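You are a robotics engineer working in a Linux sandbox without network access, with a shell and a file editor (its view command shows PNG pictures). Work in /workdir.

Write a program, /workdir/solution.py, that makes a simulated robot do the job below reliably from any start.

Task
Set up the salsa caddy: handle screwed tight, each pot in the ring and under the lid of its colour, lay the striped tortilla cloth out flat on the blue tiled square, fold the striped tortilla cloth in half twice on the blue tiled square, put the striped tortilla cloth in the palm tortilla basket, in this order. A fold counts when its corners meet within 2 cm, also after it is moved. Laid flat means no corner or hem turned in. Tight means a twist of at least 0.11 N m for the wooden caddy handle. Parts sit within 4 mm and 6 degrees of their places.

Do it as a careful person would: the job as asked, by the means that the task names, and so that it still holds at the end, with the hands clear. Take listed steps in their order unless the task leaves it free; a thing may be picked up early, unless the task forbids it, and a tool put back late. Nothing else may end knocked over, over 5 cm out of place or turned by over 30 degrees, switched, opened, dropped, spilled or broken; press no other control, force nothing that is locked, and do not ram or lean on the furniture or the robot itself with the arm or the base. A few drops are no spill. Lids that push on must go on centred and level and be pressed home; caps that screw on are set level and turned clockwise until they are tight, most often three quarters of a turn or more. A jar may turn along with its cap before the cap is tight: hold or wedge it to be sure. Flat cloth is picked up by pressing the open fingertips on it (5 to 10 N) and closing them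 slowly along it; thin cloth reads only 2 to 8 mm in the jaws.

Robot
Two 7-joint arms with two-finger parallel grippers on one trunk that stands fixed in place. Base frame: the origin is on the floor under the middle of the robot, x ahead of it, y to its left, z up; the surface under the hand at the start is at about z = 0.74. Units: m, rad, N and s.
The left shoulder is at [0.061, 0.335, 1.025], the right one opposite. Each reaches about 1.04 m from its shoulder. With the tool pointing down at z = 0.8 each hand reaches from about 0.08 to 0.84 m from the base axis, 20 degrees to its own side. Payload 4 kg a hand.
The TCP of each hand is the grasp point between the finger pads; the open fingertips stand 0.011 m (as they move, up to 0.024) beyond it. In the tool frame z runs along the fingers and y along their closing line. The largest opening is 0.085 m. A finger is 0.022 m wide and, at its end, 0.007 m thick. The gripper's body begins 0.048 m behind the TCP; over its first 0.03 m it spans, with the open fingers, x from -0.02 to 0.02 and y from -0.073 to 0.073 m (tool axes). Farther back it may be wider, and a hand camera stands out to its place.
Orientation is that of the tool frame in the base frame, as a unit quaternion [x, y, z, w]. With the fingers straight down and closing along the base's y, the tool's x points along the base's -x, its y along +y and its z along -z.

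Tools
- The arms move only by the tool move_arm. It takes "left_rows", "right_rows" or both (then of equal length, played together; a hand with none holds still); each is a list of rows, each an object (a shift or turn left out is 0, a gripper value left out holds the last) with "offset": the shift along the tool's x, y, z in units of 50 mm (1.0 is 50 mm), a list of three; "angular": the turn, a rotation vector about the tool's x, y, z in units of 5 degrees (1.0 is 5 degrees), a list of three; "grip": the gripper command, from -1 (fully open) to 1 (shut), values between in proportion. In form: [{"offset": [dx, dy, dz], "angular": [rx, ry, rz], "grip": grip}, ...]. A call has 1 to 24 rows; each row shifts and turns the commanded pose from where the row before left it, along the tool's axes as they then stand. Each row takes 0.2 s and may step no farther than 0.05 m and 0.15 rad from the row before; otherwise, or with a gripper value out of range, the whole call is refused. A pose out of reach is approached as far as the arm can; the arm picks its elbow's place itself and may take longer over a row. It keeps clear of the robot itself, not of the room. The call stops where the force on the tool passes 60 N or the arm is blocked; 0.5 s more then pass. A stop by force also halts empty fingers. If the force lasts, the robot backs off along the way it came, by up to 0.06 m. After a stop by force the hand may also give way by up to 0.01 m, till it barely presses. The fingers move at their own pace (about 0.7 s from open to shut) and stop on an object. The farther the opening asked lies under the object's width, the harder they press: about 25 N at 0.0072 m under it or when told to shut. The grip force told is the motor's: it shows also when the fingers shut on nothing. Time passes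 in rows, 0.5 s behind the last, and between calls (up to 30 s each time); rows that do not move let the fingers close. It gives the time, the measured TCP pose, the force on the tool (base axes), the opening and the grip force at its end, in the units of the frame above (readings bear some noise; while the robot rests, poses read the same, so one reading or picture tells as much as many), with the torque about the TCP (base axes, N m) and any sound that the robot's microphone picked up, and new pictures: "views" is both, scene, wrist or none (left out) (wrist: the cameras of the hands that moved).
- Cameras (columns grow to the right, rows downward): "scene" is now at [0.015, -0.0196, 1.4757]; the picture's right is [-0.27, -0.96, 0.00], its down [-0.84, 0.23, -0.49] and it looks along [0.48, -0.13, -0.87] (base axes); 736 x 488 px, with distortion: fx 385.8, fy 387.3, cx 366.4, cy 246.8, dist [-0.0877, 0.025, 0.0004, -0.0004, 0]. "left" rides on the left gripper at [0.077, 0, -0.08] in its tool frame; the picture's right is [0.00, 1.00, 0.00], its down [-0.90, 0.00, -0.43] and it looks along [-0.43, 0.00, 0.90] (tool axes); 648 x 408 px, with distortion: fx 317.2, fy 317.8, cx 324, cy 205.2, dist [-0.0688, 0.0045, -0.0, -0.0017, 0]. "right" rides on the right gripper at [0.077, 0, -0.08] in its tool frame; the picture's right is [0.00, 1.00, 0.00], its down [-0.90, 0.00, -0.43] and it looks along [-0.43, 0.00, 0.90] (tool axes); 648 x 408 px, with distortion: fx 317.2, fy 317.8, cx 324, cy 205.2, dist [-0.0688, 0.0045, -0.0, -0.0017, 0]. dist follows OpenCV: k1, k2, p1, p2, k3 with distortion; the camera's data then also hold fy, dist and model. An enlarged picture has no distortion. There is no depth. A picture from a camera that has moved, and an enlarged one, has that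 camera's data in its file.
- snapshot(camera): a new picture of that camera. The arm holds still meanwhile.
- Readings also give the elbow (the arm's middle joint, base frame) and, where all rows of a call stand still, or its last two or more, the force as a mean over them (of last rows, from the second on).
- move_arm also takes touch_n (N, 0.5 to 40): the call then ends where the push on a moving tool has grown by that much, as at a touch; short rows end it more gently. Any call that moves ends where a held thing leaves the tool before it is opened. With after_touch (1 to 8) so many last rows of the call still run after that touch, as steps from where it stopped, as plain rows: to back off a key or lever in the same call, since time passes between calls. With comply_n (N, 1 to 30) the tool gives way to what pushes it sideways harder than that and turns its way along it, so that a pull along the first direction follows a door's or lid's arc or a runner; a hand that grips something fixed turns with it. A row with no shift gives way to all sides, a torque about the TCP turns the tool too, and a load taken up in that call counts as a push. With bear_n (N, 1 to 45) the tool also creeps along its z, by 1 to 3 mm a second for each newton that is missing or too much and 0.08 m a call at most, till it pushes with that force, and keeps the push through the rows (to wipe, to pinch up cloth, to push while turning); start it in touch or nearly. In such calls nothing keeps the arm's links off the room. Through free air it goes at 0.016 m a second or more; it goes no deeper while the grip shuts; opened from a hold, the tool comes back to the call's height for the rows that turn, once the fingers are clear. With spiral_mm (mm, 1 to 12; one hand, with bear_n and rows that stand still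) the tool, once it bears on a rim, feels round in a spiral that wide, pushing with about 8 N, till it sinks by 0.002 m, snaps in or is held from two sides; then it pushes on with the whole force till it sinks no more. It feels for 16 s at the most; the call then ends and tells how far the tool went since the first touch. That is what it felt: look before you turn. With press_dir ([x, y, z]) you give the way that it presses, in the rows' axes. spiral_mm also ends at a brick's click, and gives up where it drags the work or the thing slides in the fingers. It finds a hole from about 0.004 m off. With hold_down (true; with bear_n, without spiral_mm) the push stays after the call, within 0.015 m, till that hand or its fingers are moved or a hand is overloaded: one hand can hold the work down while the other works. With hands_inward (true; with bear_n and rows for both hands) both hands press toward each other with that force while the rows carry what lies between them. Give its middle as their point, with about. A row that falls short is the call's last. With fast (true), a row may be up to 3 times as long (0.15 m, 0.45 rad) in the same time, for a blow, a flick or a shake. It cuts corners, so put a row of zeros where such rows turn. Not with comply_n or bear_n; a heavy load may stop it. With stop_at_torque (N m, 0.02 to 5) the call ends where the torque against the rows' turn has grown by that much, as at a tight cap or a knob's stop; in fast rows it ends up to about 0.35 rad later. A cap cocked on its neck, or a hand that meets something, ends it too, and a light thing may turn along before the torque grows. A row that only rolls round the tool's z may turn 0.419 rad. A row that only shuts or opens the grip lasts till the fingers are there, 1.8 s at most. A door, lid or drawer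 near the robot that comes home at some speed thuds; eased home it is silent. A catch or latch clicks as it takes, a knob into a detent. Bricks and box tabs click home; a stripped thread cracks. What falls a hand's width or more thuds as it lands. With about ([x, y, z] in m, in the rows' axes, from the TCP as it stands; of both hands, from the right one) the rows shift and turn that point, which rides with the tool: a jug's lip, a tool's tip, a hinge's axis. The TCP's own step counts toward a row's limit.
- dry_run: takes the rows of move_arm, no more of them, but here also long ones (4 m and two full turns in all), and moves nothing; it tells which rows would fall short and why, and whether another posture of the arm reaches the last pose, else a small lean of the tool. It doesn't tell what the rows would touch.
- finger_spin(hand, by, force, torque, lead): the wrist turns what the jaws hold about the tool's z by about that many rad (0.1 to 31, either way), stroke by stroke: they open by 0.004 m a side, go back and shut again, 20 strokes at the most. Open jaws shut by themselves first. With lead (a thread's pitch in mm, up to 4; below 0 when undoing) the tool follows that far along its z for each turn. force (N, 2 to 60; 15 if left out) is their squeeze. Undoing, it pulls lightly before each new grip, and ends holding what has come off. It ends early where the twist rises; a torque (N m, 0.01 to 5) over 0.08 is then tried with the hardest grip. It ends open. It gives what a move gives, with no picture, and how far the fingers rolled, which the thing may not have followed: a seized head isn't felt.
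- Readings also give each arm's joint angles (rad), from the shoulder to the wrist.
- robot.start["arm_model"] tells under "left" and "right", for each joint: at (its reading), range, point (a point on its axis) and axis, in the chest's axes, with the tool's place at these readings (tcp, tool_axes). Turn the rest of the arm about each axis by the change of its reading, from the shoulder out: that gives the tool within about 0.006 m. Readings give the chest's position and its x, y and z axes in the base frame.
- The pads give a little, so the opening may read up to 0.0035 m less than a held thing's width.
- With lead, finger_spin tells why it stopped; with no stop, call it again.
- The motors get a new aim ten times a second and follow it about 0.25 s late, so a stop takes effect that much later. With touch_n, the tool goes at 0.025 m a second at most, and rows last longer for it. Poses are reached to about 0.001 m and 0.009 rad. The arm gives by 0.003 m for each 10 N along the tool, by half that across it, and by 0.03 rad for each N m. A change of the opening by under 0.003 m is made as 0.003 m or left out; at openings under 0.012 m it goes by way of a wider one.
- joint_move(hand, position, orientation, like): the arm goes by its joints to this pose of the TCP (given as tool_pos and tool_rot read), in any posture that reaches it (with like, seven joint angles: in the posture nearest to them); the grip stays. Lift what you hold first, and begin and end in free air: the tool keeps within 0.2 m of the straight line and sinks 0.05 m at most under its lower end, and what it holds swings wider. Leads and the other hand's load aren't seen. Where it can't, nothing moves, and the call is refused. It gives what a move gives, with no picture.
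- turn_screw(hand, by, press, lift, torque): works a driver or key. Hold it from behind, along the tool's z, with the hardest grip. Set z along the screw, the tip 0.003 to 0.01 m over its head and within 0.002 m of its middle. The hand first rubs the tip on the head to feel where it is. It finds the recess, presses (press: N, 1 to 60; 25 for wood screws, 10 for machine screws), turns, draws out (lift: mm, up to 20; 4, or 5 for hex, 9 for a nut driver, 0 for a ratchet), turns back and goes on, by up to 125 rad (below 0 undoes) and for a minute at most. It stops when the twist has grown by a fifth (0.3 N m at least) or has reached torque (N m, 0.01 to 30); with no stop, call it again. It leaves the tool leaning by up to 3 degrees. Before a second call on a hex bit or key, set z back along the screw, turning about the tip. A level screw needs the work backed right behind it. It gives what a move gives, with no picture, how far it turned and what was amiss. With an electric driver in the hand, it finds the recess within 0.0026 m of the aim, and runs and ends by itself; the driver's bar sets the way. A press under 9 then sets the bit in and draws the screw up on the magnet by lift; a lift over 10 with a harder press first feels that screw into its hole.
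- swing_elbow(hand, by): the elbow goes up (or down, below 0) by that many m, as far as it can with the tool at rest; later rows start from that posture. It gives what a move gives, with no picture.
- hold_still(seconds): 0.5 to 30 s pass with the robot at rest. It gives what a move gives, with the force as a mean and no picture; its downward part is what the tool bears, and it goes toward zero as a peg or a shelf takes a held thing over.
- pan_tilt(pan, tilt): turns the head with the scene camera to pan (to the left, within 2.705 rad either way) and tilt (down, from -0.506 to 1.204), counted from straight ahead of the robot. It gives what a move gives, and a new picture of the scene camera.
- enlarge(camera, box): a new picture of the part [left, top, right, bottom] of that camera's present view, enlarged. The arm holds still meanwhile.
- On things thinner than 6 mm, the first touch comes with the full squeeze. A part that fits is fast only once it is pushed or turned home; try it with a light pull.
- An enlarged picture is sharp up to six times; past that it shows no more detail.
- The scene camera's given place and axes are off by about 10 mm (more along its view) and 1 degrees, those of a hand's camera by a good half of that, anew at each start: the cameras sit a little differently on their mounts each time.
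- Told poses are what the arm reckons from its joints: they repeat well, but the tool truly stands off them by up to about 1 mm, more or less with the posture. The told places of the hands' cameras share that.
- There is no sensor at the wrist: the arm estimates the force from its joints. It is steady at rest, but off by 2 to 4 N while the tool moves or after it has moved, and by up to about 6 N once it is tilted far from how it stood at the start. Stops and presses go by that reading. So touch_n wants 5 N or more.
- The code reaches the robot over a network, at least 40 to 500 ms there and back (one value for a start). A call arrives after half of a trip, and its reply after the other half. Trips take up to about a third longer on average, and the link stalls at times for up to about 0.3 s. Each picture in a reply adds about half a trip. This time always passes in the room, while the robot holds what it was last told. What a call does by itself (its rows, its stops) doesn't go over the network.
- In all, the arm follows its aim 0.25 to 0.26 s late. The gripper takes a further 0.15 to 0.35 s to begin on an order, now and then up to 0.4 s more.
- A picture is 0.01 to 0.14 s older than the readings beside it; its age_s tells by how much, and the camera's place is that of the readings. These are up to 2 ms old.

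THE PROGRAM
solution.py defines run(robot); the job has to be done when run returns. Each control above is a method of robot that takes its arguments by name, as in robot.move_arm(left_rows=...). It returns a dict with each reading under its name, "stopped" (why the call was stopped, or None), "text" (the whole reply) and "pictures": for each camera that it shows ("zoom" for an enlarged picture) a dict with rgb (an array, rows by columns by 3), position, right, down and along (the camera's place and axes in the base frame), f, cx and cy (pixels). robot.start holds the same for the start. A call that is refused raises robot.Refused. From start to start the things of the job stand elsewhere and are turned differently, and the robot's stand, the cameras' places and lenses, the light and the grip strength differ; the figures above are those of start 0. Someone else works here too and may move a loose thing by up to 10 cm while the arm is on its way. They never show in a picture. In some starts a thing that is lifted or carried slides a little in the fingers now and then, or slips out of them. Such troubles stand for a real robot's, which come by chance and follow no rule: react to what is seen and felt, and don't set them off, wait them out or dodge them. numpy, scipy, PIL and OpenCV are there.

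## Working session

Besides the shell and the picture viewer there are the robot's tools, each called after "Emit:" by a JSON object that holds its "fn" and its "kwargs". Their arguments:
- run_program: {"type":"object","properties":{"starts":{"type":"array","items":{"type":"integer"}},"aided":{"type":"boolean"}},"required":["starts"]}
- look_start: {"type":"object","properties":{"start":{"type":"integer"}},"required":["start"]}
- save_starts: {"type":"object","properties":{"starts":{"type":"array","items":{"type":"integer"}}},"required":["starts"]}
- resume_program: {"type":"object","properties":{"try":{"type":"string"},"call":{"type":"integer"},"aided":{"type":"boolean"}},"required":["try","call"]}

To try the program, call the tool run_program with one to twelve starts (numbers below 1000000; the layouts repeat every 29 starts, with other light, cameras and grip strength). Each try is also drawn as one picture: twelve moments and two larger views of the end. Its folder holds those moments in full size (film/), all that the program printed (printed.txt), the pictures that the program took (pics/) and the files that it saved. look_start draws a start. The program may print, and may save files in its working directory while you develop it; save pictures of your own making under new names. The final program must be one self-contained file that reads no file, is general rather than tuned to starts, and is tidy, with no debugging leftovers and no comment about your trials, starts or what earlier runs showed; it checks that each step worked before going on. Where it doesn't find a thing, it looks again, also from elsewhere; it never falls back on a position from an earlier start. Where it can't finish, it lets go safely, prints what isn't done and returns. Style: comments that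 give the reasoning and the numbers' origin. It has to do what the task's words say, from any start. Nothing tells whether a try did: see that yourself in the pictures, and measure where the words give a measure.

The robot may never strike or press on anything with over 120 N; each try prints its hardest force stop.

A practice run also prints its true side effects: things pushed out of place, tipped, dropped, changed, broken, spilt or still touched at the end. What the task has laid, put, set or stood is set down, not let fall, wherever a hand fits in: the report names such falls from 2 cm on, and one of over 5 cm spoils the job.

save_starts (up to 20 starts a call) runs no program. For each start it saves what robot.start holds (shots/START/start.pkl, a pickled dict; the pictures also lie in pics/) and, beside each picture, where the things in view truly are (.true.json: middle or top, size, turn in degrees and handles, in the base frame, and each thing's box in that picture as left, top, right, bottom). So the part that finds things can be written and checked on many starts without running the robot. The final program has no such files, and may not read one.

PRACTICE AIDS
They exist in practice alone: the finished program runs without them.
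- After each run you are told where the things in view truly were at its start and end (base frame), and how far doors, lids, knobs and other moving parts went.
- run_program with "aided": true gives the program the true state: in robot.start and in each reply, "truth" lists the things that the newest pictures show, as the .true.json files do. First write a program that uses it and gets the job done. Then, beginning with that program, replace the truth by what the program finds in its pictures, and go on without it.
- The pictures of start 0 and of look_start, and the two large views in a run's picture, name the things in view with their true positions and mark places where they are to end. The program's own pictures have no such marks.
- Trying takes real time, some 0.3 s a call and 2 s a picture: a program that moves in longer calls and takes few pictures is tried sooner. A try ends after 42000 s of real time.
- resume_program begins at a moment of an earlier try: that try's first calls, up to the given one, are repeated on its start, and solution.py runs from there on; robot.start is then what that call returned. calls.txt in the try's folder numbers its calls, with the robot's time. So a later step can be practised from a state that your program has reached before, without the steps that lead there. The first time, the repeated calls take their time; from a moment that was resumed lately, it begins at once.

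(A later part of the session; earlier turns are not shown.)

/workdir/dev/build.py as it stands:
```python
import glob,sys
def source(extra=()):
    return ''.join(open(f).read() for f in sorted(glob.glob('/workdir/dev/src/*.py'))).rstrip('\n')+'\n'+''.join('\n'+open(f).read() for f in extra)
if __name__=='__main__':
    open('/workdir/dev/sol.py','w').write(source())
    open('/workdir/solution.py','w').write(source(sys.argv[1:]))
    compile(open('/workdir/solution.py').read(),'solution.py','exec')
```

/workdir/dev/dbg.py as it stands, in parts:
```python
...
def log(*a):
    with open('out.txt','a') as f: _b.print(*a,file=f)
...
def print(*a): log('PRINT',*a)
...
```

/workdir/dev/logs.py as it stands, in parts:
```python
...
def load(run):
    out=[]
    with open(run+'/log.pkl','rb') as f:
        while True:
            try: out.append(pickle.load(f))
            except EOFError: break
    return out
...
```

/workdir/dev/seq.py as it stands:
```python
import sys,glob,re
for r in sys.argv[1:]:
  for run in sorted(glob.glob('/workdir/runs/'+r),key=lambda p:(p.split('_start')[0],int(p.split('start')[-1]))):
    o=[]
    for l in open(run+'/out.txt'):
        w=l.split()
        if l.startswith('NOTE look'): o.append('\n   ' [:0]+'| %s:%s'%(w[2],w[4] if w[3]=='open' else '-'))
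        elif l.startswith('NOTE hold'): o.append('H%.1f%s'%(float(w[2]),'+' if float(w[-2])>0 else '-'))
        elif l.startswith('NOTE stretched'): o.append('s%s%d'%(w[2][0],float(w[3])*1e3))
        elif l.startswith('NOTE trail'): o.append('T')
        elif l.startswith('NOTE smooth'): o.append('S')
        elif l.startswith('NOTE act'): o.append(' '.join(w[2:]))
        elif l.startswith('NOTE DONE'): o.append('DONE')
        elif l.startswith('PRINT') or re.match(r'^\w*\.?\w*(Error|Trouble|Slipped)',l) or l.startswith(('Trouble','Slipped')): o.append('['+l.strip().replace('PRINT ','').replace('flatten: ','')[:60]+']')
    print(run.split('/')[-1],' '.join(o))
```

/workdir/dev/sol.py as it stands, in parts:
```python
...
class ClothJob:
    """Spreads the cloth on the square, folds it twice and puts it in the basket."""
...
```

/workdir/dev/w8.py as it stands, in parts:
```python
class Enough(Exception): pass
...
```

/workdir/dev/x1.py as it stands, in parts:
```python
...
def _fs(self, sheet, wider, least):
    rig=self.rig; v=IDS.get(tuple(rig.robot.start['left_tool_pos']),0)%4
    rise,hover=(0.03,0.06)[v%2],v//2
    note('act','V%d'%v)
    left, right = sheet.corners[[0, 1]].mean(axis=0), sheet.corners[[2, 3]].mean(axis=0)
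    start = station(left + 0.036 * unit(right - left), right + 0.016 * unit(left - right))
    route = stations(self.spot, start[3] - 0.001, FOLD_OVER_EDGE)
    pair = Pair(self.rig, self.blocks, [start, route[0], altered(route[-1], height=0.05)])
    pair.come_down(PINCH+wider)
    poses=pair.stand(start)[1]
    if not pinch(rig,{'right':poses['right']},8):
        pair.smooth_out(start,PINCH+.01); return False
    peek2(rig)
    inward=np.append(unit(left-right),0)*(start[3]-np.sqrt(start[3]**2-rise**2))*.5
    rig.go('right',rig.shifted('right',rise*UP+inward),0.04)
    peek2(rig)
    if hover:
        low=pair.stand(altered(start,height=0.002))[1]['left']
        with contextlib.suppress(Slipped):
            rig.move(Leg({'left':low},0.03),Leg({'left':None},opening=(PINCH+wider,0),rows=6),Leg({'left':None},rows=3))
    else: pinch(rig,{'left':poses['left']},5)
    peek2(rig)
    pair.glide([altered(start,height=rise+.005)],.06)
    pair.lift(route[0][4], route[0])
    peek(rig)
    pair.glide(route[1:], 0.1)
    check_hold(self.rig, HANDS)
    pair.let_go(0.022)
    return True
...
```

Emit:
{"fn": "run_program", "kwargs": {"starts": [174,175,176,177,178,179,180,181,182,183,184,185], "aided": true}}

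```text
start 174: the program ran to its end; ended at 459 s after 173 calls; force stops 0; side effects: none; picture: runs/094_start174/film.png
truly, at the start (base frame, m): stone caddy base middle [0.563, -0.408, 0.756], turned 4.0 degrees; red salsa pot middle [0.414, -0.244, 0.761], turned 5.0 degrees; red pot lid middle [0.285, -0.439, 0.763], turned -90.0 degrees; green salsa pot middle [0.365, -0.439, 0.769], turned -90.0 degrees; green pot lid middle [0.275, -0.551, 0.763], turned -85.0 degrees; white cream pot middle [0.365, -0.517, 0.769], turned -90.0 degrees; white pot lid middle [0.285, -0.361, 0.763], turned -90.0 degrees; wooden caddy handle middle [0.355, -0.595, 0.81], turned -90.0 degrees; striped tortilla cloth middle [0.601, 0.256, 0.756], its own corners [[0.724, 0.293, 0.741], [0.649, 0.309, 0.747], [0.539, 0.191, 0.741], [0.668, 0.25, 0.782]], 25% lying open; blue tiled square top [0.415, -0.12, 0.74], turned 90.0 degrees; tortilla basket top [0.35, 0.185, 0.745], turned -90.0 degrees; palm tortilla basket middle [0.35, 0.185, 0.76], turned -90.0 degrees; purple prep board middle [0.325, -0.475, 0.744], turned -90.0 degrees; caddy leaflet middle [0.804, -0.155, 0.873], turned -94.0 degrees
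truly, at the end (base frame, m): stone caddy base middle [0.563, -0.408, 0.756], turned 4.0 degrees; red salsa pot middle [0.414, -0.257, 0.761], turned 5.0 degrees; red pot lid middle [0.285, -0.439, 0.763], turned -90.0 degrees; green salsa pot middle [0.365, -0.439, 0.769], turned -90.0 degrees; green pot lid middle [0.275, -0.551, 0.763], turned -85.0 degrees; white cream pot middle [0.365, -0.517, 0.769], turned -90.0 degrees; white pot lid middle [0.285, -0.361, 0.763], turned -90.0 degrees; striped tortilla cloth middle [0.416, -0.107, 0.742], its own corners [[0.562, 0.039, 0.741], [0.56, -0.257, 0.742], [0.272, -0.253, 0.741], [0.267, 0.036, 0.741]], 96% lying open; blue tiled square top [0.415, -0.12, 0.74], turned 90.0 degrees; tortilla basket top [0.35, 0.185, 0.745], turned -90.0 degrees; palm tortilla basket middle [0.35, 0.185, 0.76], turned -90.0 degrees; caddy leaflet middle [0.804, -0.155, 0.873], turned -94.0 degrees; purple prep board middle [0.325, -0.475, 0.744], turned -90.0 degrees

start 175: the program ran to its end; ended at 325 s after 137 calls; force stops 0; side effects: tortilla cloth is still touched; picture: runs/094_start175/film.png
truly, at the start (base frame, m): stone caddy base middle [0.604, -0.282, 0.756], turned -3.0 degrees; red salsa pot middle [0.434, -0.078, 0.761], turned 110.0 degrees; red pot lid middle [0.337, -0.29, 0.763], turned -90.0 degrees; green salsa pot middle [0.417, -0.29, 0.769], turned -90.0 degrees; green pot lid middle [0.336, -0.416, 0.763], turned -102.0 degrees; white cream pot middle [0.418, -0.368, 0.769], turned -90.0 degrees; white pot lid middle [0.335, -0.157, 0.759], turned 162.0 degrees; wooden caddy handle middle [0.408, -0.446, 0.81], turned -90.0 degrees; striped tortilla cloth middle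 [0.663, 0.351, 0.757], its own corners [[0.782, 0.315, 0.76], [0.719, 0.388, 0.741], [0.617, 0.327, 0.741], [0.693, 0.313, 0.763]], 20% lying open; blue tiled square top [0.465, 0.03, 0.74], turned 90.0 degrees; tortilla basket top [0.4, 0.335, 0.745], turned -90.0 degrees; palm tortilla basket middle [0.4, 0.335, 0.76], turned -90.0 degrees; purple prep board middle [0.378, -0.326, 0.744], turned -90.0 degrees
truly, at the end (base frame, m): stone caddy base middle [0.604, -0.282, 0.756], turned -3.0 degrees; red salsa pot middle [0.434, -0.078, 0.761], turned 110.0 degrees; red pot lid middle [0.337, -0.29, 0.763], turned -90.0 degrees; green salsa pot middle [0.417, -0.29, 0.769], turned -90.0 degrees; green pot lid middle [0.336, -0.416, 0.763], turned -102.0 degrees; white cream pot middle [0.418, -0.368, 0.769], turned -90.0 degrees; white pot lid middle [0.335, -0.157, 0.759], turned 162.0 degrees; wooden caddy handle middle [0.408, -0.446, 0.81], turned -90.0 degrees; striped tortilla cloth middle [0.485, 0.06, 0.754], its own corners [[0.387, -0.084, 0.768], [0.392, 0.143, 0.768], [0.575, 0.189, 0.741], [0.623, -0.058, 0.741]], 62% lying open; blue tiled square top [0.465, 0.03, 0.74], turned 90.0 degrees; tortilla basket top [0.4, 0.335, 0.745], turned -90.0 degrees; palm tortilla basket middle [0.4, 0.335, 0.76], turned -90.0 degrees; purple prep board middle [0.378, -0.326, 0.744], turned -90.0 degrees; caddy leaflet middle [0.835, 0.077, 0.873], turned -107.0 degrees

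start 176: the program ran to its end; ended at 248 s after 103 calls; force stops 0; side effects: something was spilt; picture: runs/094_start176/film.png
truly, at the start (base frame, m): stone caddy base middle [0.68, -0.2, 0.756], turned -94.0 degrees; red salsa pot middle [0.507, -0.11, 0.761], turned -75.0 degrees; red pot lid middle [0.435, -0.289, 0.763], turned -90.0 degrees; green salsa pot middle [0.515, -0.289, 0.769], turned -90.0 degrees; green pot lid middle [0.425, -0.444, 0.763], turned 145.0 degrees; white cream pot middle [0.515, -0.367, 0.769], turned -90.0 degrees; white pot lid middle [0.435, -0.211, 0.763], turned -90.0 degrees; wooden caddy handle middle [0.505, -0.445, 0.81], turned -90.0 degrees; striped tortilla cloth middle [0.771, 0.461, 0.759], its own corners [[0.881, 0.42, 0.748], [0.832, 0.488, 0.741], [0.751, 0.454, 0.775], [0.818, 0.415, 0.77]], 18% lying open; blue tiled square top [0.565, 0.03, 0.74], turned 90.0 degrees; tortilla basket top [0.481, 0.368, 0.745], turned -86.0 degrees; palm tortilla basket middle [0.481, 0.368, 0.76], turned -86.0 degrees; purple prep board middle [0.475, -0.325, 0.744], turned -90.0 degrees
truly, at the end (base frame, m): stone caddy base middle [0.68, -0.2, 0.756], turned -94.0 degrees; red salsa pot middle [0.723, 0.193, 0.761], turned 67.0 degrees; red pot lid middle [0.435, -0.289, 0.763], turned -90.0 degrees; green salsa pot middle [0.515, -0.289, 0.769], turned -90.0 degrees; green pot lid middle [0.425, -0.444, 0.763], turned 145.0 degrees; white cream pot middle [0.515, -0.367, 0.769], turned -90.0 degrees; white pot lid middle [0.435, -0.211, 0.763], turned -90.0 degrees; wooden caddy handle middle [0.505, -0.445, 0.81], turned -90.0 degrees; striped tortilla cloth middle [0.688, 0.106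, 0.757], its own corners [[0.716, -0.015, 0.741], [0.641, 0.048, 0.744], [0.717, 0.142, 0.783], [0.736, 0.079, 0.758]], 23% lying open; blue tiled square top [0.565, 0.03, 0.74], turned 90.0 degrees; tortilla basket top [0.481, 0.368, 0.745], turned -86.0 degrees; purple prep board middle [0.475, -0.325, 0.744], turned -90.0 degrees; palm tortilla basket middle [0.481, 0.368, 0.76], turned -86.0 degrees; caddy leaflet middle [0.96, -0.07, 0.873], turned -100.0 degrees

start 177: the program ran to its end; ended at 180 s after 73 calls; force stops 0; side effects: spilled 13 ml or g; tortilla cloth is still touched; something was spilt; picture: runs/094_start177/film.png
truly, at the start (base frame, m): stone caddy base middle [0.649, -0.348, 0.756], turned 90.0 degrees; red salsa pot middle [0.471, -0.078, 0.761], turned 161.0 degrees; red pot lid middle [0.385, -0.339, 0.763], turned -90.0 degrees; green salsa pot middle [0.465, -0.339, 0.769], turned -90.0 degrees; green pot lid middle [0.359, -0.446, 0.763], turned 170.0 degrees; white cream pot middle [0.465, -0.417, 0.769], turned -90.0 degrees; white pot lid middle [0.385, -0.261, 0.763], turned -90.0 degrees; wooden caddy handle middle [0.455, -0.495, 0.81], turned -90.0 degrees; striped tortilla cloth middle [0.701, 0.341, 0.756], its own corners [[0.821, 0.386, 0.741], [0.744, 0.399, 0.747], [0.66, 0.312, 0.741], [0.761, 0.293, 0.741]], 24% lying open; blue tiled square top [0.515, -0.02, 0.74], turned 90.0 degrees; tortilla basket top [0.445, 0.29, 0.745], turned -88.0 degrees; purple prep board middle [0.425, -0.375, 0.744], turned -90.0 degrees; palm tortilla basket middle [0.445, 0.29, 0.76], turned -88.0 degrees
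truly, at the end (base frame, m): stone caddy base middle [0.649, -0.348, 0.756], turned 90.0 degrees; red salsa pot middle [0.472, -0.081, 0.761], turned -179.0 degrees; red pot lid middle [0.385, -0.339, 0.763], turned -90.0 degrees; green salsa pot middle [0.465, -0.339, 0.769], turned -90.0 degrees; green pot lid middle [0.359, -0.446, 0.763], turned 170.0 degrees; white cream pot middle [0.465, -0.417, 0.769], turned -90.0 degrees; white pot lid middle [0.385, -0.261, 0.763], turned -90.0 degrees; striped tortilla cloth middle [0.537, 0.014, 0.749], its own corners [[0.674, -0.067, 0.745], [0.437, -0.063, 0.746], [0.444, -0.033, 0.767], [0.68, 0.07, 0.741]], 43% lying open; blue tiled square top [0.515, -0.02, 0.74], turned 90.0 degrees; tortilla basket top [0.445, 0.29, 0.745], turned -88.0 degrees; palm tortilla basket middle [0.445, 0.29, 0.76], turned -88.0 degrees; caddy leaflet middle [0.905, -0.088, 0.873], turned -77.0 degrees; purple prep board middle [0.425, -0.375, 0.744], turned -90.0 degrees

start 178: the program ran to its end; ended at 198 s after 78 calls; force stops 0; side effects: spilled 3 ml or g; something was spilt; picture: runs/094_start178/film.png
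truly, at the start (base frame, m): stone caddy base middle [0.673, -0.262, 0.756], turned -93.0 degrees; red salsa pot middle [0.548, -0.076, 0.761], turned -137.0 degrees; red pot lid middle [0.435, -0.289, 0.763], turned -90.0 degrees; green salsa pot middle [0.515, -0.289, 0.769], turned -90.0 degrees; green pot lid middle [0.428, -0.444, 0.763], turned -164.0 degrees; white cream pot middle [0.515, -0.367, 0.769], turned -90.0 degrees; white pot lid middle [0.435, -0.211, 0.763], turned -90.0 degrees; wooden caddy handle middle [0.505, -0.445, 0.81], turned -90.0 degrees; striped tortilla cloth middle [0.747, 0.412, 0.755], its own corners [[0.855, 0.372, 0.742], [0.818, 0.455, 0.744], [0.673, 0.36, 0.741], [0.771, 0.385, 0.757]], 23% lying open; blue tiled square top [0.565, 0.03, 0.74], turned 90.0 degrees; tortilla basket top [0.481, 0.359, 0.745], turned -85.0 degrees; palm tortilla basket middle [0.481, 0.359, 0.76], turned -85.0 degrees; purple prep board middle [0.475, -0.325, 0.744], turned -90.0 degrees
truly, at the end (base frame, m): stone caddy base middle [0.673, -0.262, 0.756], turned -93.0 degrees; red salsa pot middle [0.728, 0.169, 0.761], turned -64.0 degrees; red pot lid middle [0.435, -0.289, 0.763], turned -90.0 degrees; green salsa pot middle [0.515, -0.289, 0.769], turned -90.0 degrees; green pot lid middle [0.428, -0.444, 0.763], turned -164.0 degrees; white cream pot middle [0.515, -0.367, 0.769], turned -90.0 degrees; white pot lid middle [0.435, -0.211, 0.763], turned -90.0 degrees; wooden caddy handle middle [0.505, -0.445, 0.81], turned -90.0 degrees; striped tortilla cloth middle [0.632, 0.078, 0.755], its own corners [[0.609, 0.048, 0.741], [0.52, 0.051, 0.744], [0.595, 0.148, 0.742], [0.702, 0.061, 0.741]], 33% lying open; blue tiled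 square top [0.565, 0.03, 0.74], turned 90.0 degrees; tortilla basket top [0.481, 0.359, 0.745], turned -85.0 degrees; purple prep board middle [0.475, -0.325, 0.744], turned -90.0 degrees; caddy leaflet middle [0.953, -0.016, 0.873], turned -99.0 degrees; palm tortilla basket middle [0.481, 0.359, 0.76], turned -85.0 degrees

start 179: the program ran to its end; ended at 150 s after 61 calls; force stops 0; side effects: spilled 6 ml or g; caddy red is still touched; something was spilt; picture: runs/094_start179/film.png
truly, at the start (base frame, m): stone caddy base middle [0.745, -0.329, 0.756], turned -86.0 degrees; red salsa pot middle [0.615, -0.142, 0.761], turned 25.0 degrees; red pot lid middle [0.48, -0.326, 0.763], turned -86.0 degrees; green salsa pot middle [0.578, -0.29, 0.769], turned 48.0 degrees; green pot lid middle [0.455, -0.417, 0.763], turned -131.0 degrees; white cream pot middle [0.465, -0.509, 0.769], turned -179.0 degrees; white pot lid middle [0.475, -0.248, 0.763], turned -86.0 degrees; wooden caddy handle middle [0.56, -0.477, 0.81], turned -86.0 degrees; striped tortilla cloth middle [0.824, 0.321, 0.756], its own corners [[0.946, 0.318, 0.755], [0.868, 0.375, 0.747], [0.75, 0.266, 0.741], [0.849, 0.29, 0.744]], 23% lying open; blue tiled square top [0.615, -0.02, 0.74], turned 90.0 degrees; tortilla basket top [0.54, 0.318, 0.745], turned -85.0 degrees; purple prep board middle [0.522, -0.359, 0.744], turned -86.0 degrees; palm tortilla basket middle [0.54, 0.318, 0.76], turned -85.0 degrees
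truly, at the end (base frame, m): stone caddy base middle [0.745, -0.329, 0.756], turned -86.0 degrees; red salsa pot middle [0.452, -0.109, 1.141], turned -141.0 degrees; red pot lid middle [0.48, -0.326, 0.763], turned -86.0 degrees; green salsa pot middle [0.578, -0.29, 0.769], turned 48.0 degrees; green pot lid middle [0.455, -0.417, 0.763], turned -131.0 degrees; white cream pot middle [0.465, -0.509, 0.769], turned -179.0 degrees; white pot lid middle [0.475, -0.248, 0.763], turned -86.0 degrees; wooden caddy handle middle [0.56, -0.477, 0.81], turned -86.0 degrees; striped tortilla cloth middle [0.824, 0.321, 0.756], its own corners [[0.946, 0.318, 0.755], [0.868, 0.375, 0.747], [0.75, 0.266, 0.741], [0.849, 0.29, 0.744]], 23% lying open; blue tiled square top [0.615, -0.02, 0.74], turned 90.0 degrees; tortilla basket top [0.54, 0.318, 0.745], turned -85.0 degrees; purple prep board middle [0.522, -0.359, 0.744], turned -86.0 degrees

start 180: the program ran to its end; ended at 145 s after 65 calls; force stops 0; side effects: spilled 32 ml or g; tortilla cloth is still touched; something was spilt; picture: runs/094_start180/film.png
truly, at the start (base frame, m): stone caddy base middle [0.603, -0.3, 0.756], turned -169.0 degrees; red salsa pot middle [0.396, -0.087, 0.761], turned 53.0 degrees; red pot lid middle [0.329, -0.331, 0.763], turned -89.0 degrees; green salsa pot middle [0.41, -0.37, 0.769], turned 140.0 degrees; green pot lid middle [0.308, -0.41, 0.763], turned 105.0 degrees; white cream pot middle [0.293, -0.492, 0.769], turned 97.0 degrees; white pot lid middle [0.328, -0.253, 0.763], turned -89.0 degrees; wooden caddy handle middle [0.401, -0.486, 0.81], turned -89.0 degrees; striped tortilla cloth middle [0.677, 0.381, 0.754], its own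 corners [[0.802, 0.398, 0.741], [0.739, 0.428, 0.741], [0.614, 0.321, 0.741], [0.71, 0.312, 0.74]], 26% lying open; blue tiled square top [0.465, -0.02, 0.74], turned 90.0 degrees; tortilla basket top [0.398, 0.31, 0.745], turned -89.0 degrees; palm tortilla basket middle [0.398, 0.31, 0.76], turned -89.0 degrees; purple prep board middle [0.369, -0.366, 0.744], turned -89.0 degrees
truly, at the end (base frame, m): stone caddy base middle [0.603, -0.3, 0.756], turned -169.0 degrees; red salsa pot middle [0.322, -0.117, 0.761], turned 35.0 degrees; red pot lid middle [0.329, -0.331, 0.763], turned -89.0 degrees; green salsa pot middle [0.41, -0.37, 0.769], turned 140.0 degrees; green pot lid middle [0.308, -0.41, 0.763], turned 105.0 degrees; white cream pot middle [0.293, -0.492, 0.769], turned 97.0 degrees; white pot lid middle [0.328, -0.253, 0.763], turned -89.0 degrees; wooden caddy handle middle [0.401, -0.486, 0.81], turned -89.0 degrees; striped tortilla cloth middle [0.482, 0.397, 0.899], its own corners [[0.464, 0.384, 0.746], [0.438, 0.43, 0.938], [0.475, 0.367, 0.91], [0.536, 0.388, 0.765]], 13% lying open; blue tiled square top [0.465, -0.02, 0.74], turned 90.0 degrees; tortilla basket top [0.398, 0.31, 0.745], turned -89.0 degrees; palm tortilla basket middle [0.398, 0.31, 0.76], turned -89.0 degrees; purple prep board middle [0.369, -0.366, 0.744], turned -89.0 degrees

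start 181: the program ran to its end; ended at 322 s after 120 calls; force stops 0; side effects: spilled 31 ml or g; tortilla cloth is still touched; something was spilt; picture: runs/094_start181/film.png
truly, at the start (base frame, m): stone caddy base middle [0.635, -0.27, 0.756], turned -90.0 degrees; red salsa pot middle [0.478, -0.111, 0.765], turned 63.0 degrees; red pot lid middle [0.382, -0.252, 0.763], turned -88.0 degrees; green salsa pot middle [0.485, -0.252, 0.769], turned 15.0 degrees; green pot lid middle [0.362, -0.364, 0.763], turned -2.0 degrees; white cream pot middle [0.465, -0.327, 0.769], turned -88.0 degrees; white pot lid middle [0.379, -0.174, 0.763], turned -88.0 degrees; wooden caddy handle middle [0.457, -0.405, 0.81], turned -88.0 degrees; striped tortilla cloth middle [0.751, 0.426, 0.755], its own corners [[0.87, 0.376, 0.759], [0.821, 0.457, 0.742], [0.704, 0.438, 0.754], [0.786, 0.36, 0.741]], 26% lying open; blue tiled square top [0.515, 0.03, 0.74], turned 90.0 degrees; tortilla basket top [0.425, 0.353, 0.745], turned -88.0 degrees; palm tortilla basket middle [0.425, 0.353, 0.76], turned -88.0 degrees; purple prep board middle [0.423, -0.286, 0.744], turned -88.0 degrees
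truly, at the end (base frame, m): stone caddy base middle [0.635, -0.27, 0.756], turned -90.0 degrees; red salsa pot middle [0.48, -0.112, 0.767], turned 58.0 degrees; red pot lid middle [0.382, -0.252, 0.763], turned -88.0 degrees; green salsa pot middle [0.485, -0.252, 0.769], turned 15.0 degrees; green pot lid middle [0.362, -0.364, 0.763], turned -2.0 degrees; white cream pot middle [0.465, -0.327, 0.769], turned -88.0 degrees; white pot lid middle [0.379, -0.174, 0.763], turned -88.0 degrees; wooden caddy handle middle [0.457, -0.405, 0.81], turned -88.0 degrees; striped tortilla cloth middle [0.516, 0.046, 0.742], its own corners [[0.384, -0.101, 0.741], [0.39, 0.196, 0.741], [0.649, 0.195, 0.743], [0.641, -0.103, 0.741]], 89% lying open; blue tiled square top [0.515, 0.03, 0.74], turned 90.0 degrees; tortilla basket top [0.425, 0.353, 0.745], turned -88.0 degrees; palm tortilla basket middle [0.425, 0.353, 0.76], turned -88.0 degrees; purple prep board middle [0.423, -0.286, 0.744], turned -88.0 degrees; caddy leaflet middle [0.896, -0.019, 0.873], turned -96.0 degrees

start 182: the program ran to its end; ended at 353 s after 132 calls; force stops 0; side effects: tortilla cloth is still touched; picture: runs/094_start182/film.png
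truly, at the start (base frame, m): stone caddy base middle [0.637, -0.367, 0.756], turned -7.0 degrees; red salsa pot middle [0.423, -0.16, 0.766], turned 4.0 degrees; red pot lid middle [0.299, -0.345, 0.763], turned 1.0 degrees; green salsa pot middle [0.415, -0.289, 0.769], turned -90.0 degrees; green pot lid middle [0.327, -0.442, 0.763], turned 98.0 degrees; white cream pot middle [0.415, -0.367, 0.769], turned -90.0 degrees; white pot lid middle [0.335, -0.166, 0.761], turned -10.0 degrees; wooden caddy handle middle [0.405, -0.445, 0.81], turned -90.0 degrees; striped tortilla cloth middle [0.662, 0.361, 0.757], its own corners [[0.783, 0.338, 0.747], [0.729, 0.413, 0.741], [0.598, 0.288, 0.741], [0.707, 0.346, 0.761]], 24% lying open; blue tiled square top [0.465, 0.03, 0.74], turned 90.0 degrees; tortilla basket top [0.374, 0.336, 0.745], turned -92.0 degrees; palm tortilla basket middle [0.374, 0.336, 0.76], turned -92.0 degrees; purple prep board middle [0.375, -0.325, 0.744], turned -90.0 degrees; caddy leaflet middle [0.851, 0.068, 0.873], turned -84.0 degrees
truly, at the end (base frame, m): stone caddy base middle [0.637, -0.367, 0.756], turned -7.0 degrees; red salsa pot middle [0.423, -0.16, 0.766], turned 4.0 degrees; red pot lid middle [0.299, -0.345, 0.763], turned 1.0 degrees; green salsa pot middle [0.415, -0.289, 0.769], turned -90.0 degrees; green pot lid middle [0.327, -0.442, 0.763], turned 98.0 degrees; white cream pot middle [0.415, -0.367, 0.769], turned -90.0 degrees; white pot lid middle [0.335, -0.166, 0.761], turned -10.0 degrees; wooden caddy handle middle [0.405, -0.445, 0.81], turned -90.0 degrees; striped tortilla cloth middle [0.421, 0.036, 0.953], its own corners [[0.44, -0.1, 1.055], [0.442, -0.093, 0.817], [0.42, 0.175, 0.809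], [0.446, 0.162, 1.049]], 10% lying open; blue tiled square top [0.465, 0.03, 0.74], turned 90.0 degrees; tortilla basket top [0.374, 0.336, 0.745], turned -92.0 degrees; palm tortilla basket middle [0.374, 0.336, 0.76], turned -92.0 degrees; purple prep board middle [0.375, -0.325, 0.744], turned -90.0 degrees

start 183: the program ran to its end; ended at 396 s after 172 calls; force stops 0; side effects: tortilla cloth is still touched; picture: runs/094_start183/film.png
truly, at the start (base frame, m): stone caddy base middle [0.689, -0.219, 0.756], turned 89.0 degrees; red salsa pot middle [0.515, -0.211, 0.769], turned -90.0 degrees; red pot lid middle [0.437, -0.248, 0.763], turned -86.0 degrees; green salsa pot middle [0.515, -0.289, 0.769], turned -90.0 degrees; green pot lid middle [0.406, -0.4, 0.763], turned -44.0 degrees; white cream pot middle [0.497, -0.364, 0.769], turned -177.0 degrees; white pot lid middle [0.431, -0.109, 0.755], turned -148.0 degrees; wooden caddy handle middle [0.505, -0.445, 0.81], turned -90.0 degrees; striped tortilla cloth middle [0.774, 0.368, 0.757], its own corners [[0.893, 0.327, 0.741], [0.848, 0.385, 0.745], [0.715, 0.363, 0.741], [0.762, 0.285, 0.741]], 25% lying open; blue tiled square top [0.565, 0.03, 0.74], turned 90.0 degrees; tortilla basket top [0.498, 0.349, 0.745], turned -88.0 degrees; palm tortilla basket middle [0.498, 0.349, 0.76], turned -88.0 degrees; purple prep board middle [0.475, -0.325, 0.744], turned -90.0 degrees
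truly, at the end (base frame, m): stone caddy base middle [0.689, -0.219, 0.756], turned 89.0 degrees; red salsa pot middle [0.515, -0.211, 0.769], turned -90.0 degrees; red pot lid middle [0.437, -0.248, 0.763], turned -86.0 degrees; green salsa pot middle [0.515, -0.289, 0.769], turned -90.0 degrees; green pot lid middle [0.406, -0.4, 0.763], turned -44.0 degrees; white cream pot middle [0.497, -0.364, 0.769], turned -177.0 degrees; white pot lid middle [0.428, -0.092, 0.755], turned -134.0 degrees; wooden caddy handle middle [0.505, -0.445, 0.81], turned -90.0 degrees; striped tortilla cloth middle [0.533, 0.067, 0.925], its own corners [[0.487, 0.207, 0.781], [0.5, 0.201, 1.02], [0.595, -0.049, 1.008], [0.557, -0.064, 0.787]], 12% lying open; blue tiled square top [0.565, 0.03, 0.74], turned 90.0 degrees; tortilla basket top [0.498, 0.349, 0.745], turned -88.0 degrees; palm tortilla basket middle [0.498, 0.349, 0.76], turned -88.0 degrees; purple prep board middle [0.475, -0.325, 0.744], turned -90.0 degrees

start 184: the program ran to its end; ended at 348 s after 153 calls; force stops 0; side effects: tortilla cloth is still touched; picture: runs/094_start184/film.png
truly, at the start (base frame, m): stone caddy base middle [0.56, -0.316, 0.756], turned 8.0 degrees; red salsa pot middle [0.432, -0.148, 0.761], turned 47.0 degrees; red pot lid middle [0.29, -0.412, 0.763], turned -86.0 degrees; green salsa pot middle [0.37, -0.406, 0.769], turned -86.0 degrees; green pot lid middle [0.271, -0.554, 0.763], turned -158.0 degrees; white cream pot middle [0.39, -0.488, 0.769], turned -41.0 degrees; white pot lid middle [0.279, -0.292, 0.762], turned -8.0 degrees; wooden caddy handle middle [0.371, -0.562, 0.81], turned -86.0 degrees; striped tortilla cloth middle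 [0.598, 0.279, 0.758], its own corners [[0.713, 0.284, 0.743], [0.653, 0.317, 0.745], [0.547, 0.268, 0.741], [0.651, 0.256, 0.765]], 20% lying open; blue tiled square top [0.415, -0.07, 0.74], turned 90.0 degrees; tortilla basket top [0.351, 0.239, 0.745], turned -91.0 degrees; palm tortilla basket middle [0.351, 0.239, 0.76], turned -91.0 degrees; purple prep board middle [0.333, -0.445, 0.744], turned -86.0 degrees; caddy leaflet middle [0.815, -0.189, 0.873], turned -81.0 degrees
truly, at the end (base frame, m): stone caddy base middle [0.56, -0.316, 0.756], turned 8.0 degrees; red salsa pot middle [0.432, -0.149, 0.761], turned 47.0 degrees; red pot lid middle [0.29, -0.412, 0.763], turned -86.0 degrees; white pot lid middle [0.279, -0.292, 0.762], turned -8.0 degrees; striped tortilla cloth middle [0.405, -0.051, 0.748], its own corners [[0.525, -0.195, 0.747], [0.274, -0.201, 0.741], [0.273, 0.092, 0.741], [0.544, 0.092, 0.74]], 90% lying open; blue tiled square top [0.415, -0.07, 0.74], turned 90.0 degrees; tortilla basket top [0.351, 0.239, 0.745], turned -91.0 degrees; palm tortilla basket middle [0.351, 0.239, 0.76], turned -91.0 degrees; caddy leaflet middle [0.815, -0.189, 0.873], turned -81.0 degrees

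start 185: the program ran to its end; ended at 217 s after 83 calls; force stops 0; side effects: caddy red on the floor; spilled 40 ml or g; something was spilt; picture: runs/094_start185/film.png
truly, at the start (base frame, m): stone caddy base middle [0.689, -0.319, 0.756], turned -80.0 degrees; red salsa pot middle [0.468, -0.051, 0.761], turned -46.0 degrees; red pot lid middle [0.52, -0.365, 0.763], turned -87.0 degrees; green salsa pot middle [0.515, -0.289, 0.769], turned -90.0 degrees; green pot lid middle [0.435, -0.367, 0.763], turned -90.0 degrees; white cream pot middle [0.442, -0.469, 0.769], turned -15.0 degrees; white pot lid middle [0.43, -0.187, 0.763], turned -113.0 degrees; wooden caddy handle middle [0.505, -0.445, 0.81], turned -90.0 degrees; striped tortilla cloth middle [0.776, 0.362, 0.756], its own corners [[0.89, 0.332, 0.741], [0.832, 0.399, 0.746], [0.713, 0.331, 0.741], [0.824, 0.343, 0.762]], 19% lying open; blue tiled square top [0.565, 0.03, 0.74], turned 90.0 degrees; tortilla basket top [0.5, 0.353, 0.745], turned -93.0 degrees; purple prep board middle [0.475, -0.325, 0.744], turned -90.0 degrees; palm tortilla basket middle [0.5, 0.353, 0.76], turned -93.0 degrees
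truly, at the end (base frame, m):
```

```bash
cd /workdir/dev; python3 seq.py '094*' | grep -E "F1" | cut -c1-400; python3 - <<'E'
import pickle,glob,numpy as np
seen={}
for run in sorted(glob.glob('/workdir/runs/0[6-9]*')):
    s=int(run.split('start')[1])
    if s%29 in seen: continue
    try: n,name,r=pickle.load(open(run+'/log.pkl','rb'))
    except Exception: continue
    if r.get('clock',1)>0 or not r.get('truth'): continue
    T={t['name']:t for t in r['truth']}
    if 'blue tiled square' not in T: continue
    c=np.array(T['blue tiled square'].get('top',T['blue tiled square'].get('centre')))
    seen[s%29]=(round(1e3*max(t['centre'][1]-c[1] for k,t in T.items() if 'pot' in k)),round(1e3*(T['stone caddy base']['centre'][1]-c[1])),c[0])
for k in sorted(seen): print(k,seen[k],end='; ')
E
```

```text
0 (-125, -289, np.float64(0.415)); 1 (-107, -311, np.float64(0.465)); 2 (-140, -230, np.float64(0.565)); 3 (-58, -328, np.float64(0.515)); 4 (-106, -292, np.float64(0.565)); 5 (-121, -309, np.float64(0.615)); 6 (-67, -280, np.float64(0.465)); 7 (-141, -300, np.float64(0.515)); 8 (-190, -397, np.float64(0.465)); 9 (-139, -249, np.float64(0.565)); 10 (-78, -246, np.float64(0.415)); 11 (-81, -349, np.float64(0.565)); 12 (-72, -400, np.float64(0.415)); 13 (-76, -265, np.float64(0.415)); 14 (-216, -250, np.float64(0.415)); 15 (-185, -249, np.float64(0.565)); 16 (-216, -300, np.float64(0.465)); 17 (-210, -254, np.float64(0.415)); 18 (-186, -288, np.float64(0.515)); 19 (-61, -288, np.float64(0.415)); 20 (-52, -386, np.float64(0.465)); 21 (-57, -334, np.float64(0.415)); 22 (-94, -324, np.float64(0.465)); 23 (-64, -300, np.float64(0.465)); 24 (-203, -407, np.float64(0.465)); 
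```

```bash
cd /workdir/dev; cat resumed.py v5.py; python3 seq.py '094_start18[234]' | cut -c1-300; grep -E "NOTE (look|act)|real=" ../runs/092_start130/out.txt | awk '/real=/{match($0,/real=[0-9]+/); r=substr($0,RSTART,RLENGTH); n=$1} /NOTE/{print n,r,$2,$3}'
```

```text
CALS=[([0.4648036711796062, 0.08048392493279398], -0.0010225242409893092, {'scene': [-0.001906970984276569, -0.0033635648907065253, 0.005465933715456269, 0.008905206443643747, -0.0008093770921435666, -0.017342951416736634, -4.992268520870157e-05, -3.4098733907017526e-05, 2.7651975717484497e-05], 'left': [-0.0014259557601442843, -0.0016505806411072916, 0.002358543187730253, -0.0039451376241229925, -0.0032901390038072133, -0.014956271858800722, -2.7224425979897707e-05, -0.00010305114379369792, 0.00010500055001985164], 'right': [0.0028325919419081684, 0.002696269155640038, 0.000410088536890483, 0.0012400385898486202, -0.005120704658912121, -0.005019589648074382, 7.715696532140252e-05, 0.0001371950679736853, -6.755280631020886e-05]}, [0.585, -0.22]), ([0.4146588928613961, 0.030445779362523], 0.0007660050812391388, {'scene': [-0.005980289246319347, 0.00819171145813922, -0.008160136144971636, -0.007839271300279567, -0.00685829278732374, 0.0017817538521043177, 0.00011770557423978882, -4.140108413720146e-05, -2.78350065767355e-05], 'left': [0.0007204338962554565, 0.005393568947904113, -0.005780928548064711, -0.005231580255731234, 0.0010970796716394966, -0.013024341016283488, -0.000321281256889265, 0.00038334996716587344, -0.00016286452325597458], 'right': [-0.003527265272647649, 0.0012086741679739202, -0.006068034424443618, -0.0017801652486748335, -0.0004135519199078447, -0.006229140898946319, 0.00020285561791916684, -0.00034143978890260163, -0.00015673069121056226]}, [0.559, -0.22])]
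def resumed(robot):
    rig=Rig(robot); rig.head=rig.call('snapshot',camera='scene')['pictures']['scene']
    c,y,m,b=min(CALS,key=lambda e:dist(e[3],TRUTH['stone caddy base']['centre']))
    square=Frame(c,y); rig.mounts={k:np.array(v) for k,v in m.items()}
    keep('cal',(square.centre,square.yaw,rig.mounts,TRUTH))
    return rig,square
PEEK=True
def run(robot):
    rig,sq=resumed(robot)
    try:
        c=ClothJob(rig,sq,np.array(TRUTH['stone caddy base']['centre'][:2])); c.do(); log('NOTE DONE')
    except Exception: log(_tb.format_exc())
    o=own(); log('NOTE act END %.0f'%(1e3*np.linalg.norm(o[:,None]-o,axis=2).max()))
094_start182 | 1:0.05 | 2:0.32 H0.3+ sT146 | 3:0.30 H0.2+ H0.2+ sT186 | 4:0.36 H0.7- sF232 | 5:0.50 H1.4+ sT200 | 6:0.84 H1.3+ [TimeoutError]
094_start183 | 1:0.03 | 2:0.28 H0.4- sF231 | 3:0.37 H0.9+ sT172 | 4:0.42 H0.7+ sT174 | 5:0.73 H1.2+ sT203 | 6:0.91 H1.4+ H1.3+ | 7:0.94 S0:40 | 8:0.95 S1:19 | 9:0.99 H1.4+ [TimeoutError]
094_start184 | 1:- | 2:0.30 H0.5- sT185 | 3:0.45 H0.7- sT189 | 4:0.72 H0.8+ sT173 | 5:0.77 H1.4- sT207 | 6:0.79 S3:77x S2:44x S1:32 | 7:0.79 H1.3- | 8:0.90 S2:39x S0:28 [TimeoutError]
#4 real=5 look 1
#21 real=295 act F1
#22 real=300 look 2
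#33 real=424 act F2x
#34 real=429 look 3
#51 real=761 act F2
#52 real=765 look 4
#69 real=1016 act F3
#70 real=1020 look 5
#73 real=1024 look 6
#73 real=1024 act END
```

```bash
cd /workdir/dev; sed -i "s/v=IDS.get(tuple(rig.robot.start\['left_tool_pos'\]),0)%4/v=VARIANT/" x1.py; sed -i '1a import os; VARIANT=(1,3,1,0)[os.urandom(1)[0]%4]' x1.py; cat >> x1.py <<'E'
def _stop(*a): raise Enough()
ClothJob.put_away=_stop
E
python3 build.py dbg.py resumed.py v5.py x1.py; sed -n '/NOTE look 3/,/NOTE look 4/p' ../runs/094_start183/out.txt | cut -c1-110
```

```text
NOTE look 3 open 0.37 sides [184. 373. 190. 110.] blunt [ 6.  5. 36. 10.] 0.4 [[-89, -162, 4], [14, -8, 4], [-
NOTE hold 0.9323 [[-0.07650001189065757, -0.1090000032526856], [0.017999997749457354, 0.034999998766732515]] 1
NOTE pair [ 0.5368 -0.0065 -0.5798  0.1722  0.004   0.    ] (0, 0) 0.015
  #67 move_arm t=145.7 real=709  l[24] p=[0.5834, 0.0672, 0.7868] F=[0.1, -0.8, -0.3] Mz=0.16 o=0.0408 g=0.1 q
  #68 move_arm t=146.7 real=714  l[2] p=[0.583, 0.067, 0.7641] F=[-0.3, -0.2, 1.4] Mz=0.34 o=0.0408 g=0.1 q7=-
  #69 move_arm t=148.1 real=727 {'bear_n': 7} l[4] p=[0.5834, 0.0668, 0.7638] F=[-1.6, 0.6, 6.9] Mz=0.26 o=0.0
  #70 move_arm t=149.5 real=742 {'bear_n': 7} l[4] p=[0.5834, 0.0668, 0.7638] F=[-1.6, 0.7, 6.9] Mz=0.27 o=0.0
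  #71 move_arm t=156.1 real=813 {'bear_n': 7} l[16] p=[0.5845, 0.0651, 0.7655] F=[-0.7, 0.1, 7.5] Mz=0.3 o=0.0
NOTE pinch [0.002, 0.002] [39.8, 39.3]
  #72 move_arm t=161.2 real=858  l[22] p=[0.5254, 0.13, 1.0994] F=[0.9, -0.3, -0.9] Mz=0.13 o=0.002 g=39.9 q7=
  #73 move_arm t=162.4 real=867  l[3] p=[0.5255, 0.1303, 1.0992] F=[0.9, -0.1, -0.7] Mz=0.13 o=0.002 g=39.7 q7
NOTE lifted [0.002, 0.002]
  #74 move_arm t=164.0 real=881 {'touch_n': 5} l[10] p=[0.5255, 0.1353, 1.1001] F=[0.6, -2.1, -0.1] Mz=0.01 o=
NOTE stretched True 0.1726 [0.002, 0.002]
  #75 move_arm t=164.8 real=888  l[1] p=[0.5263, 0.1321, 1.1036] F=[0.2, 0.3, -2.0] Mz=-0.1 o=0.002 g=40.0 q7=
  #76 move_arm t=170.5 real=941  l[24] p=[0.638, 0.131, 0.8032] F=[-0.1, 0.2, 1.2] Mz=0.0 o=0.002 g=39.6 q7=-1
  #77 move_arm t=171.9 real=955  l[4] p=[0.6412, 0.131, 0.7677] F=[0.5, 0.4, 0.5] Mz=0.13 o=0.002 g=39.6 q7=-1
  #78 move_arm t=173.3 real=970 {'bear_n': 8} l[4] p=[0.6419, 0.131, 0.7657] F=[-0.9, 1.1, 7.2] Mz=0.17 o=0.00
  #79 move_arm t=174.7 real=985 {'bear_n': 8} l[4] p=[0.6421, 0.1307, 0.7656] F=[-1.3, 1.3, 7.3] Mz=0.17 o=0.0
  #80 move_arm t=176.9 real=1007 {'bear_n': 8} l[8] p=[0.6851, 0.1339, 0.7638] F=[-2.0, -1.0, 6.6] Mz=0.1 o=0.
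  #81 move_arm t=177.9 real=1015  l[2] p=[0.6858, 0.1362, 0.7837] F=[0.6, -0.3, -0.5] Mz=0.05 o=0.0408 g=0.0 q
  #82 move_arm t=180.2 real=1017  l[8] p=[0.6852, 0.1349, 0.9236] F=[-0.2, 0.4, -1.5] Mz=0.05 o=0.0408 g=0.1 q
  #83 move_arm t=181.2 real=1019  l[2] p=[0.6856, 0.175, 0.9637] F=[-0.2, -1.9, -0.2] Mz=-0.13 o=0.0408 g=0.0 
  #84 move_arm t=184.5 real=1022  l[13] p=[0.4598, 0.3974, 1.0522] F=[0.8, -0.9, -0.9] Mz=0.05 o=0.0408 g=0.0 
  #85 enlarge scene
  #86 enlarge scene
NOTE basket 0.206 [0.4978 0.3464] 0.0349
NOTE look 4 open 0.42 sides [226. 388. 125. 155.] blunt [10. 19. 29.  5.] 0.45 [[114, -146, 3], [126, 52, 8], 
```

Emit:
{"fn": "resume_program", "kwargs": {"try": "073_start130", "call": 96, "aided": true}}

```text
start 130: the program ran to its end; ended at 335 s after 53 calls; force stops 0; side effects: none; picture: runs/095_start130/film.png
truly, at the start (base frame, m): stone caddy base middle [0.559, -0.22, 0.756], turned -84.0 degrees; red salsa pot middle [0.363, -0.186, 0.769], turned 141.0 degrees; red pot lid middle [0.283, -0.288, 0.763], turned -88.0 degrees; green salsa pot middle [0.275, -0.47, 0.769], turned 65.0 degrees; green pot lid middle [0.285, -0.366, 0.763], turned -88.0 degrees; white cream pot middle [0.365, -0.363, 0.769], turned -88.0 degrees; white pot lid middle [0.28, -0.21, 0.763], turned -88.0 degrees; wooden caddy handle middle [0.357, -0.442, 0.81], turned -88.0 degrees; striped tortilla cloth middle [0.605, 0.383, 0.756], its own corners [[0.729, 0.35, 0.766], [0.675, 0.429, 0.743], [0.564, 0.349, 0.747], [0.629, 0.351, 0.747]], 24% lying open; blue tiled square top [0.415, 0.03, 0.74], turned 90.0 degrees; tortilla basket top [0.34, 0.361, 0.745], turned -88.0 degrees; palm tortilla basket middle [0.34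, 0.361, 0.76], turned -88.0 degrees; caddy leaflet middle [0.821, -0.075, 0.873], turned -90.0 degrees; purple prep board middle [0.324, -0.322, 0.744], turned -88.0 degrees
truly, at the end (base frame, m): stone caddy base middle [0.559, -0.22, 0.756], turned -84.0 degrees; red salsa pot middle [0.363, -0.186, 0.769], turned 141.0 degrees; red pot lid middle [0.283, -0.288, 0.763], turned -88.0 degrees; green salsa pot middle [0.275, -0.47, 0.769], turned 65.0 degrees; green pot lid middle [0.285, -0.366, 0.763], turned -88.0 degrees; white cream pot middle [0.365, -0.363, 0.769], turned -88.0 degrees; white pot lid middle [0.28, -0.21, 0.763], turned -88.0 degrees; wooden caddy handle middle [0.357, -0.442, 0.81], turned -88.0 degrees; striped tortilla cloth middle [0.385, 0.04, 0.745], its own corners [[0.282, 0.053, 0.741], [0.292, 0.048, 0.757], [0.321, 0.115, 0.746], [0.323, 0.119, 0.741]], 29% lying open; blue tiled square top [0.415, 0.03, 0.74], turned 90.0 degrees; tortilla basket top [0.34, 0.361, 0.745], turned -88.0 degrees; palm tortilla basket middle [0.34, 0.361, 0.76], turned -88.0 degrees; purple prep board middle [0.324, -0.322, 0.744], turned -88.0 degrees
```

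Emit:
{"fn": "resume_program", "kwargs": {"try": "073_start130", "call": 96, "aided": true}}

```text
start 130: the program ran to its end; ended at 329 s after 48 calls; force stops 0; side effects: none; picture: runs/096_start130/film.png
truly, at the start (base frame, m): stone caddy base middle [0.559, -0.22, 0.756], turned -84.0 degrees; red salsa pot middle [0.363, -0.186, 0.769], turned 141.0 degrees; red pot lid middle [0.283, -0.288, 0.763], turned -88.0 degrees; green salsa pot middle [0.275, -0.47, 0.769], turned 65.0 degrees; green pot lid middle [0.285, -0.366, 0.763], turned -88.0 degrees; white cream pot middle [0.365, -0.363, 0.769], turned -88.0 degrees; white pot lid middle [0.28, -0.21, 0.763], turned -88.0 degrees; wooden caddy handle middle [0.357, -0.442, 0.81], turned -88.0 degrees; striped tortilla cloth middle [0.605, 0.383, 0.756], its own corners [[0.729, 0.35, 0.766], [0.675, 0.429, 0.743], [0.564, 0.349, 0.747], [0.629, 0.351, 0.747]], 24% lying open; blue tiled square top [0.415, 0.03, 0.74], turned 90.0 degrees; tortilla basket top [0.34, 0.361, 0.745], turned -88.0 degrees; palm tortilla basket middle [0.34, 0.361, 0.76], turned -88.0 degrees; caddy leaflet middle [0.821, -0.075, 0.873], turned -90.0 degrees; purple prep board middle [0.324, -0.322, 0.744], turned -88.0 degrees
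truly, at the end (base frame, m): stone caddy base middle [0.559, -0.22, 0.756], turned -84.0 degrees; red salsa pot middle [0.363, -0.186, 0.769], turned 141.0 degrees; red pot lid middle [0.283, -0.288, 0.763], turned -88.0 degrees; green salsa pot middle [0.275, -0.47, 0.769], turned 65.0 degrees; green pot lid middle [0.285, -0.366, 0.763], turned -88.0 degrees; white cream pot middle [0.365, -0.363, 0.769], turned -88.0 degrees; white pot lid middle [0.28, -0.21, 0.763], turned -88.0 degrees; wooden caddy handle middle [0.357, -0.442, 0.81], turned -88.0 degrees; striped tortilla cloth middle [0.395, 0.06, 0.743], its own corners [[0.323, 0.135, 0.742], [0.322, 0.124, 0.747], [0.325, 0.125, 0.751], [0.339, 0.136, 0.741]], 26% lying open; blue tiled square top [0.415, 0.03, 0.74], turned 90.0 degrees; tortilla basket top [0.34, 0.361, 0.745], turned -88.0 degrees; palm tortilla basket middle [0.34, 0.361, 0.76], turned -88.0 degrees; purple prep board middle [0.324, -0.322, 0.744], turned -88.0 degrees
```

```bash
cd /workdir/dev; python3 folds.py '09[56]*'; for r in 095 096; do grep -E "^PEEK|NOTE (act|pinch|look)" ../runs/${r}_start130/out.txt | sed -E 's/open.*\] ([0-9.]+) \[\[/[[/' | cut -c1-130; tail -3 ../runs/${r}_start130/out.txt | head -1 | cut -c1-80;  grep -o "real=[0-9]*" ../runs/${r}_start130/out.txt | tail -1; ls ../runs/${r}_start130/pics | grep png | tr '\n' ' '; done
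```

```text
095:130  F1   13 a-b( 13,  0, -1) d-c(  6,  4, -4)                  [1.7, 1.7] 2 open 0.50 sides 298 145 292 147 blunt 6 3 3 1 
095:130  F2   79 a-b(-41,-66,  0) d-c(-29,-67, 11) b-c(  2,  4, -5) [2.0, 2.7] 3 open 0.28 sides 197 170 147 139 blunt 3 50 5 1 
096:130  F1    7 a-b(  6,  2, -1) d-c(  6,  2, -4)                  [1.7, 1.7] 2 open 0.50 sides 295 146 290 146 blunt 4 4 3 1 
096:130  F2   21 a-b(-16, -1,  1) d-c( -3, -1, -4) b-c( 14, 11,-10) [2.7, 2.7] 3 open 0.26 sides 156 148 149 143 blunt 3 5 4 7 
NOTE look 1 [[143, 164, 1], [143, -127, 1], [-144, -138, 6], [-149, 159, 1]]
NOTE pinch [0.0017, 0.0017] [44.4, 44.7]
PEEK [[127, 167, 1], [127, -126, 1], [-130, -137, 6], [-132, 160, 1]]
PEEK [[-243, 194, 38], [-253, -98, 39], [-269, -107, 44], [-245, 183, 41]]
NOTE act F1
NOTE look 2 [[114, 92, 1], [-162, -13, 1], [-168, -17, 5], [101, 92, 2]]
NOTE act V0
NOTE pinch [0.0027] [14.7]
PEEK [[119, 77, 1], [-156, -27, 1], [-161, -34, 5], [108, 77, 2]]
PEEK [[119, 75, 1], [-155, -29, 1], [-160, -35, 5], [108, 75, 2]]
NOTE pinch [0.002] [18.4]
PEEK [[111, 76, 1], [-153, -28, 1], [-150, -19, 6], [98, 76, 2]]
PEEK [[-244, 20, -2], [-260, 23, 6], [-269, 88, 45], [-230, 75, 42]]
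NOTE act F2
NOTE look 3 [[-133, 23, 1], [-123, 18, 17], [-94, 85, 6], [-92, 89, 1]]
NOTE act END 79
<run_path>.Trouble: the cloth does not lie true after 2 folds
real=1663
121_zoom.png 122_scene.png 124_zoom.png 126_zoom.png 127_zoom.png 133_left.png 137_left.png 147_zoom.png 153_left.png 154_zoom.png 156_left.png 157_zoom.png 161_left.png 162_zoom.png 167_left.png 176_zoom.png NOTE look 1 [[143, 164, 1], [143, -127, 1], [-144, -138, 6], [-149, 159, 1]]
NOTE pinch [0.0017, 0.0017] [45.3, 44.9]
PEEK [[127, 168, 1], [129, -126, 1], [-127, -137, 6], [-132, 159, 1]]
PEEK [[-246, 193, 39], [-259, -97, 38], [-273, -108, 43], [-249, 182, 42]]
NOTE act F1
NOTE look 2 [[112, 93, 1], [-163, -14, 1], [-169, -16, 5], [106, 91, 2]]
NOTE act V0
NOTE pinch [0.0027] [14.8]
PEEK [[118, 77, 1], [-156, -28, 1], [-161, -32, 5], [112, 75, 2]]
PEEK [[118, 72, 1], [-156, -27, 1], [-160, -32, 5], [112, 71, 2]]
NOTE pinch [0.0031] [14.5]
PEEK [[98, 73, 1], [-146, -16, 1], [-148, -13, 6], [83, 71, 2]]
PEEK [[-257, 92, 37], [-269, 80, 41], [-280, 96, 50], [-258, 99, 59]]
NOTE act F2
NOTE look 3 [[-92, 105, 2], [-93, 94, 7], [-90, 95, 11], [-76, 106, 1]]
NOTE act END 22
NameError: name 'Enough' is not defined
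real=770
122_zoom.png 123_scene.png 125_zoom.png 127_zoom.png 128_zoom.png 134_left.png 138_left.png 148_zoom.png 154_left.png 155_zoom.png 157_left.png 158_zoom.png 162_left.png 163_zoom.png 168_left.png 177_zoom.png 
```

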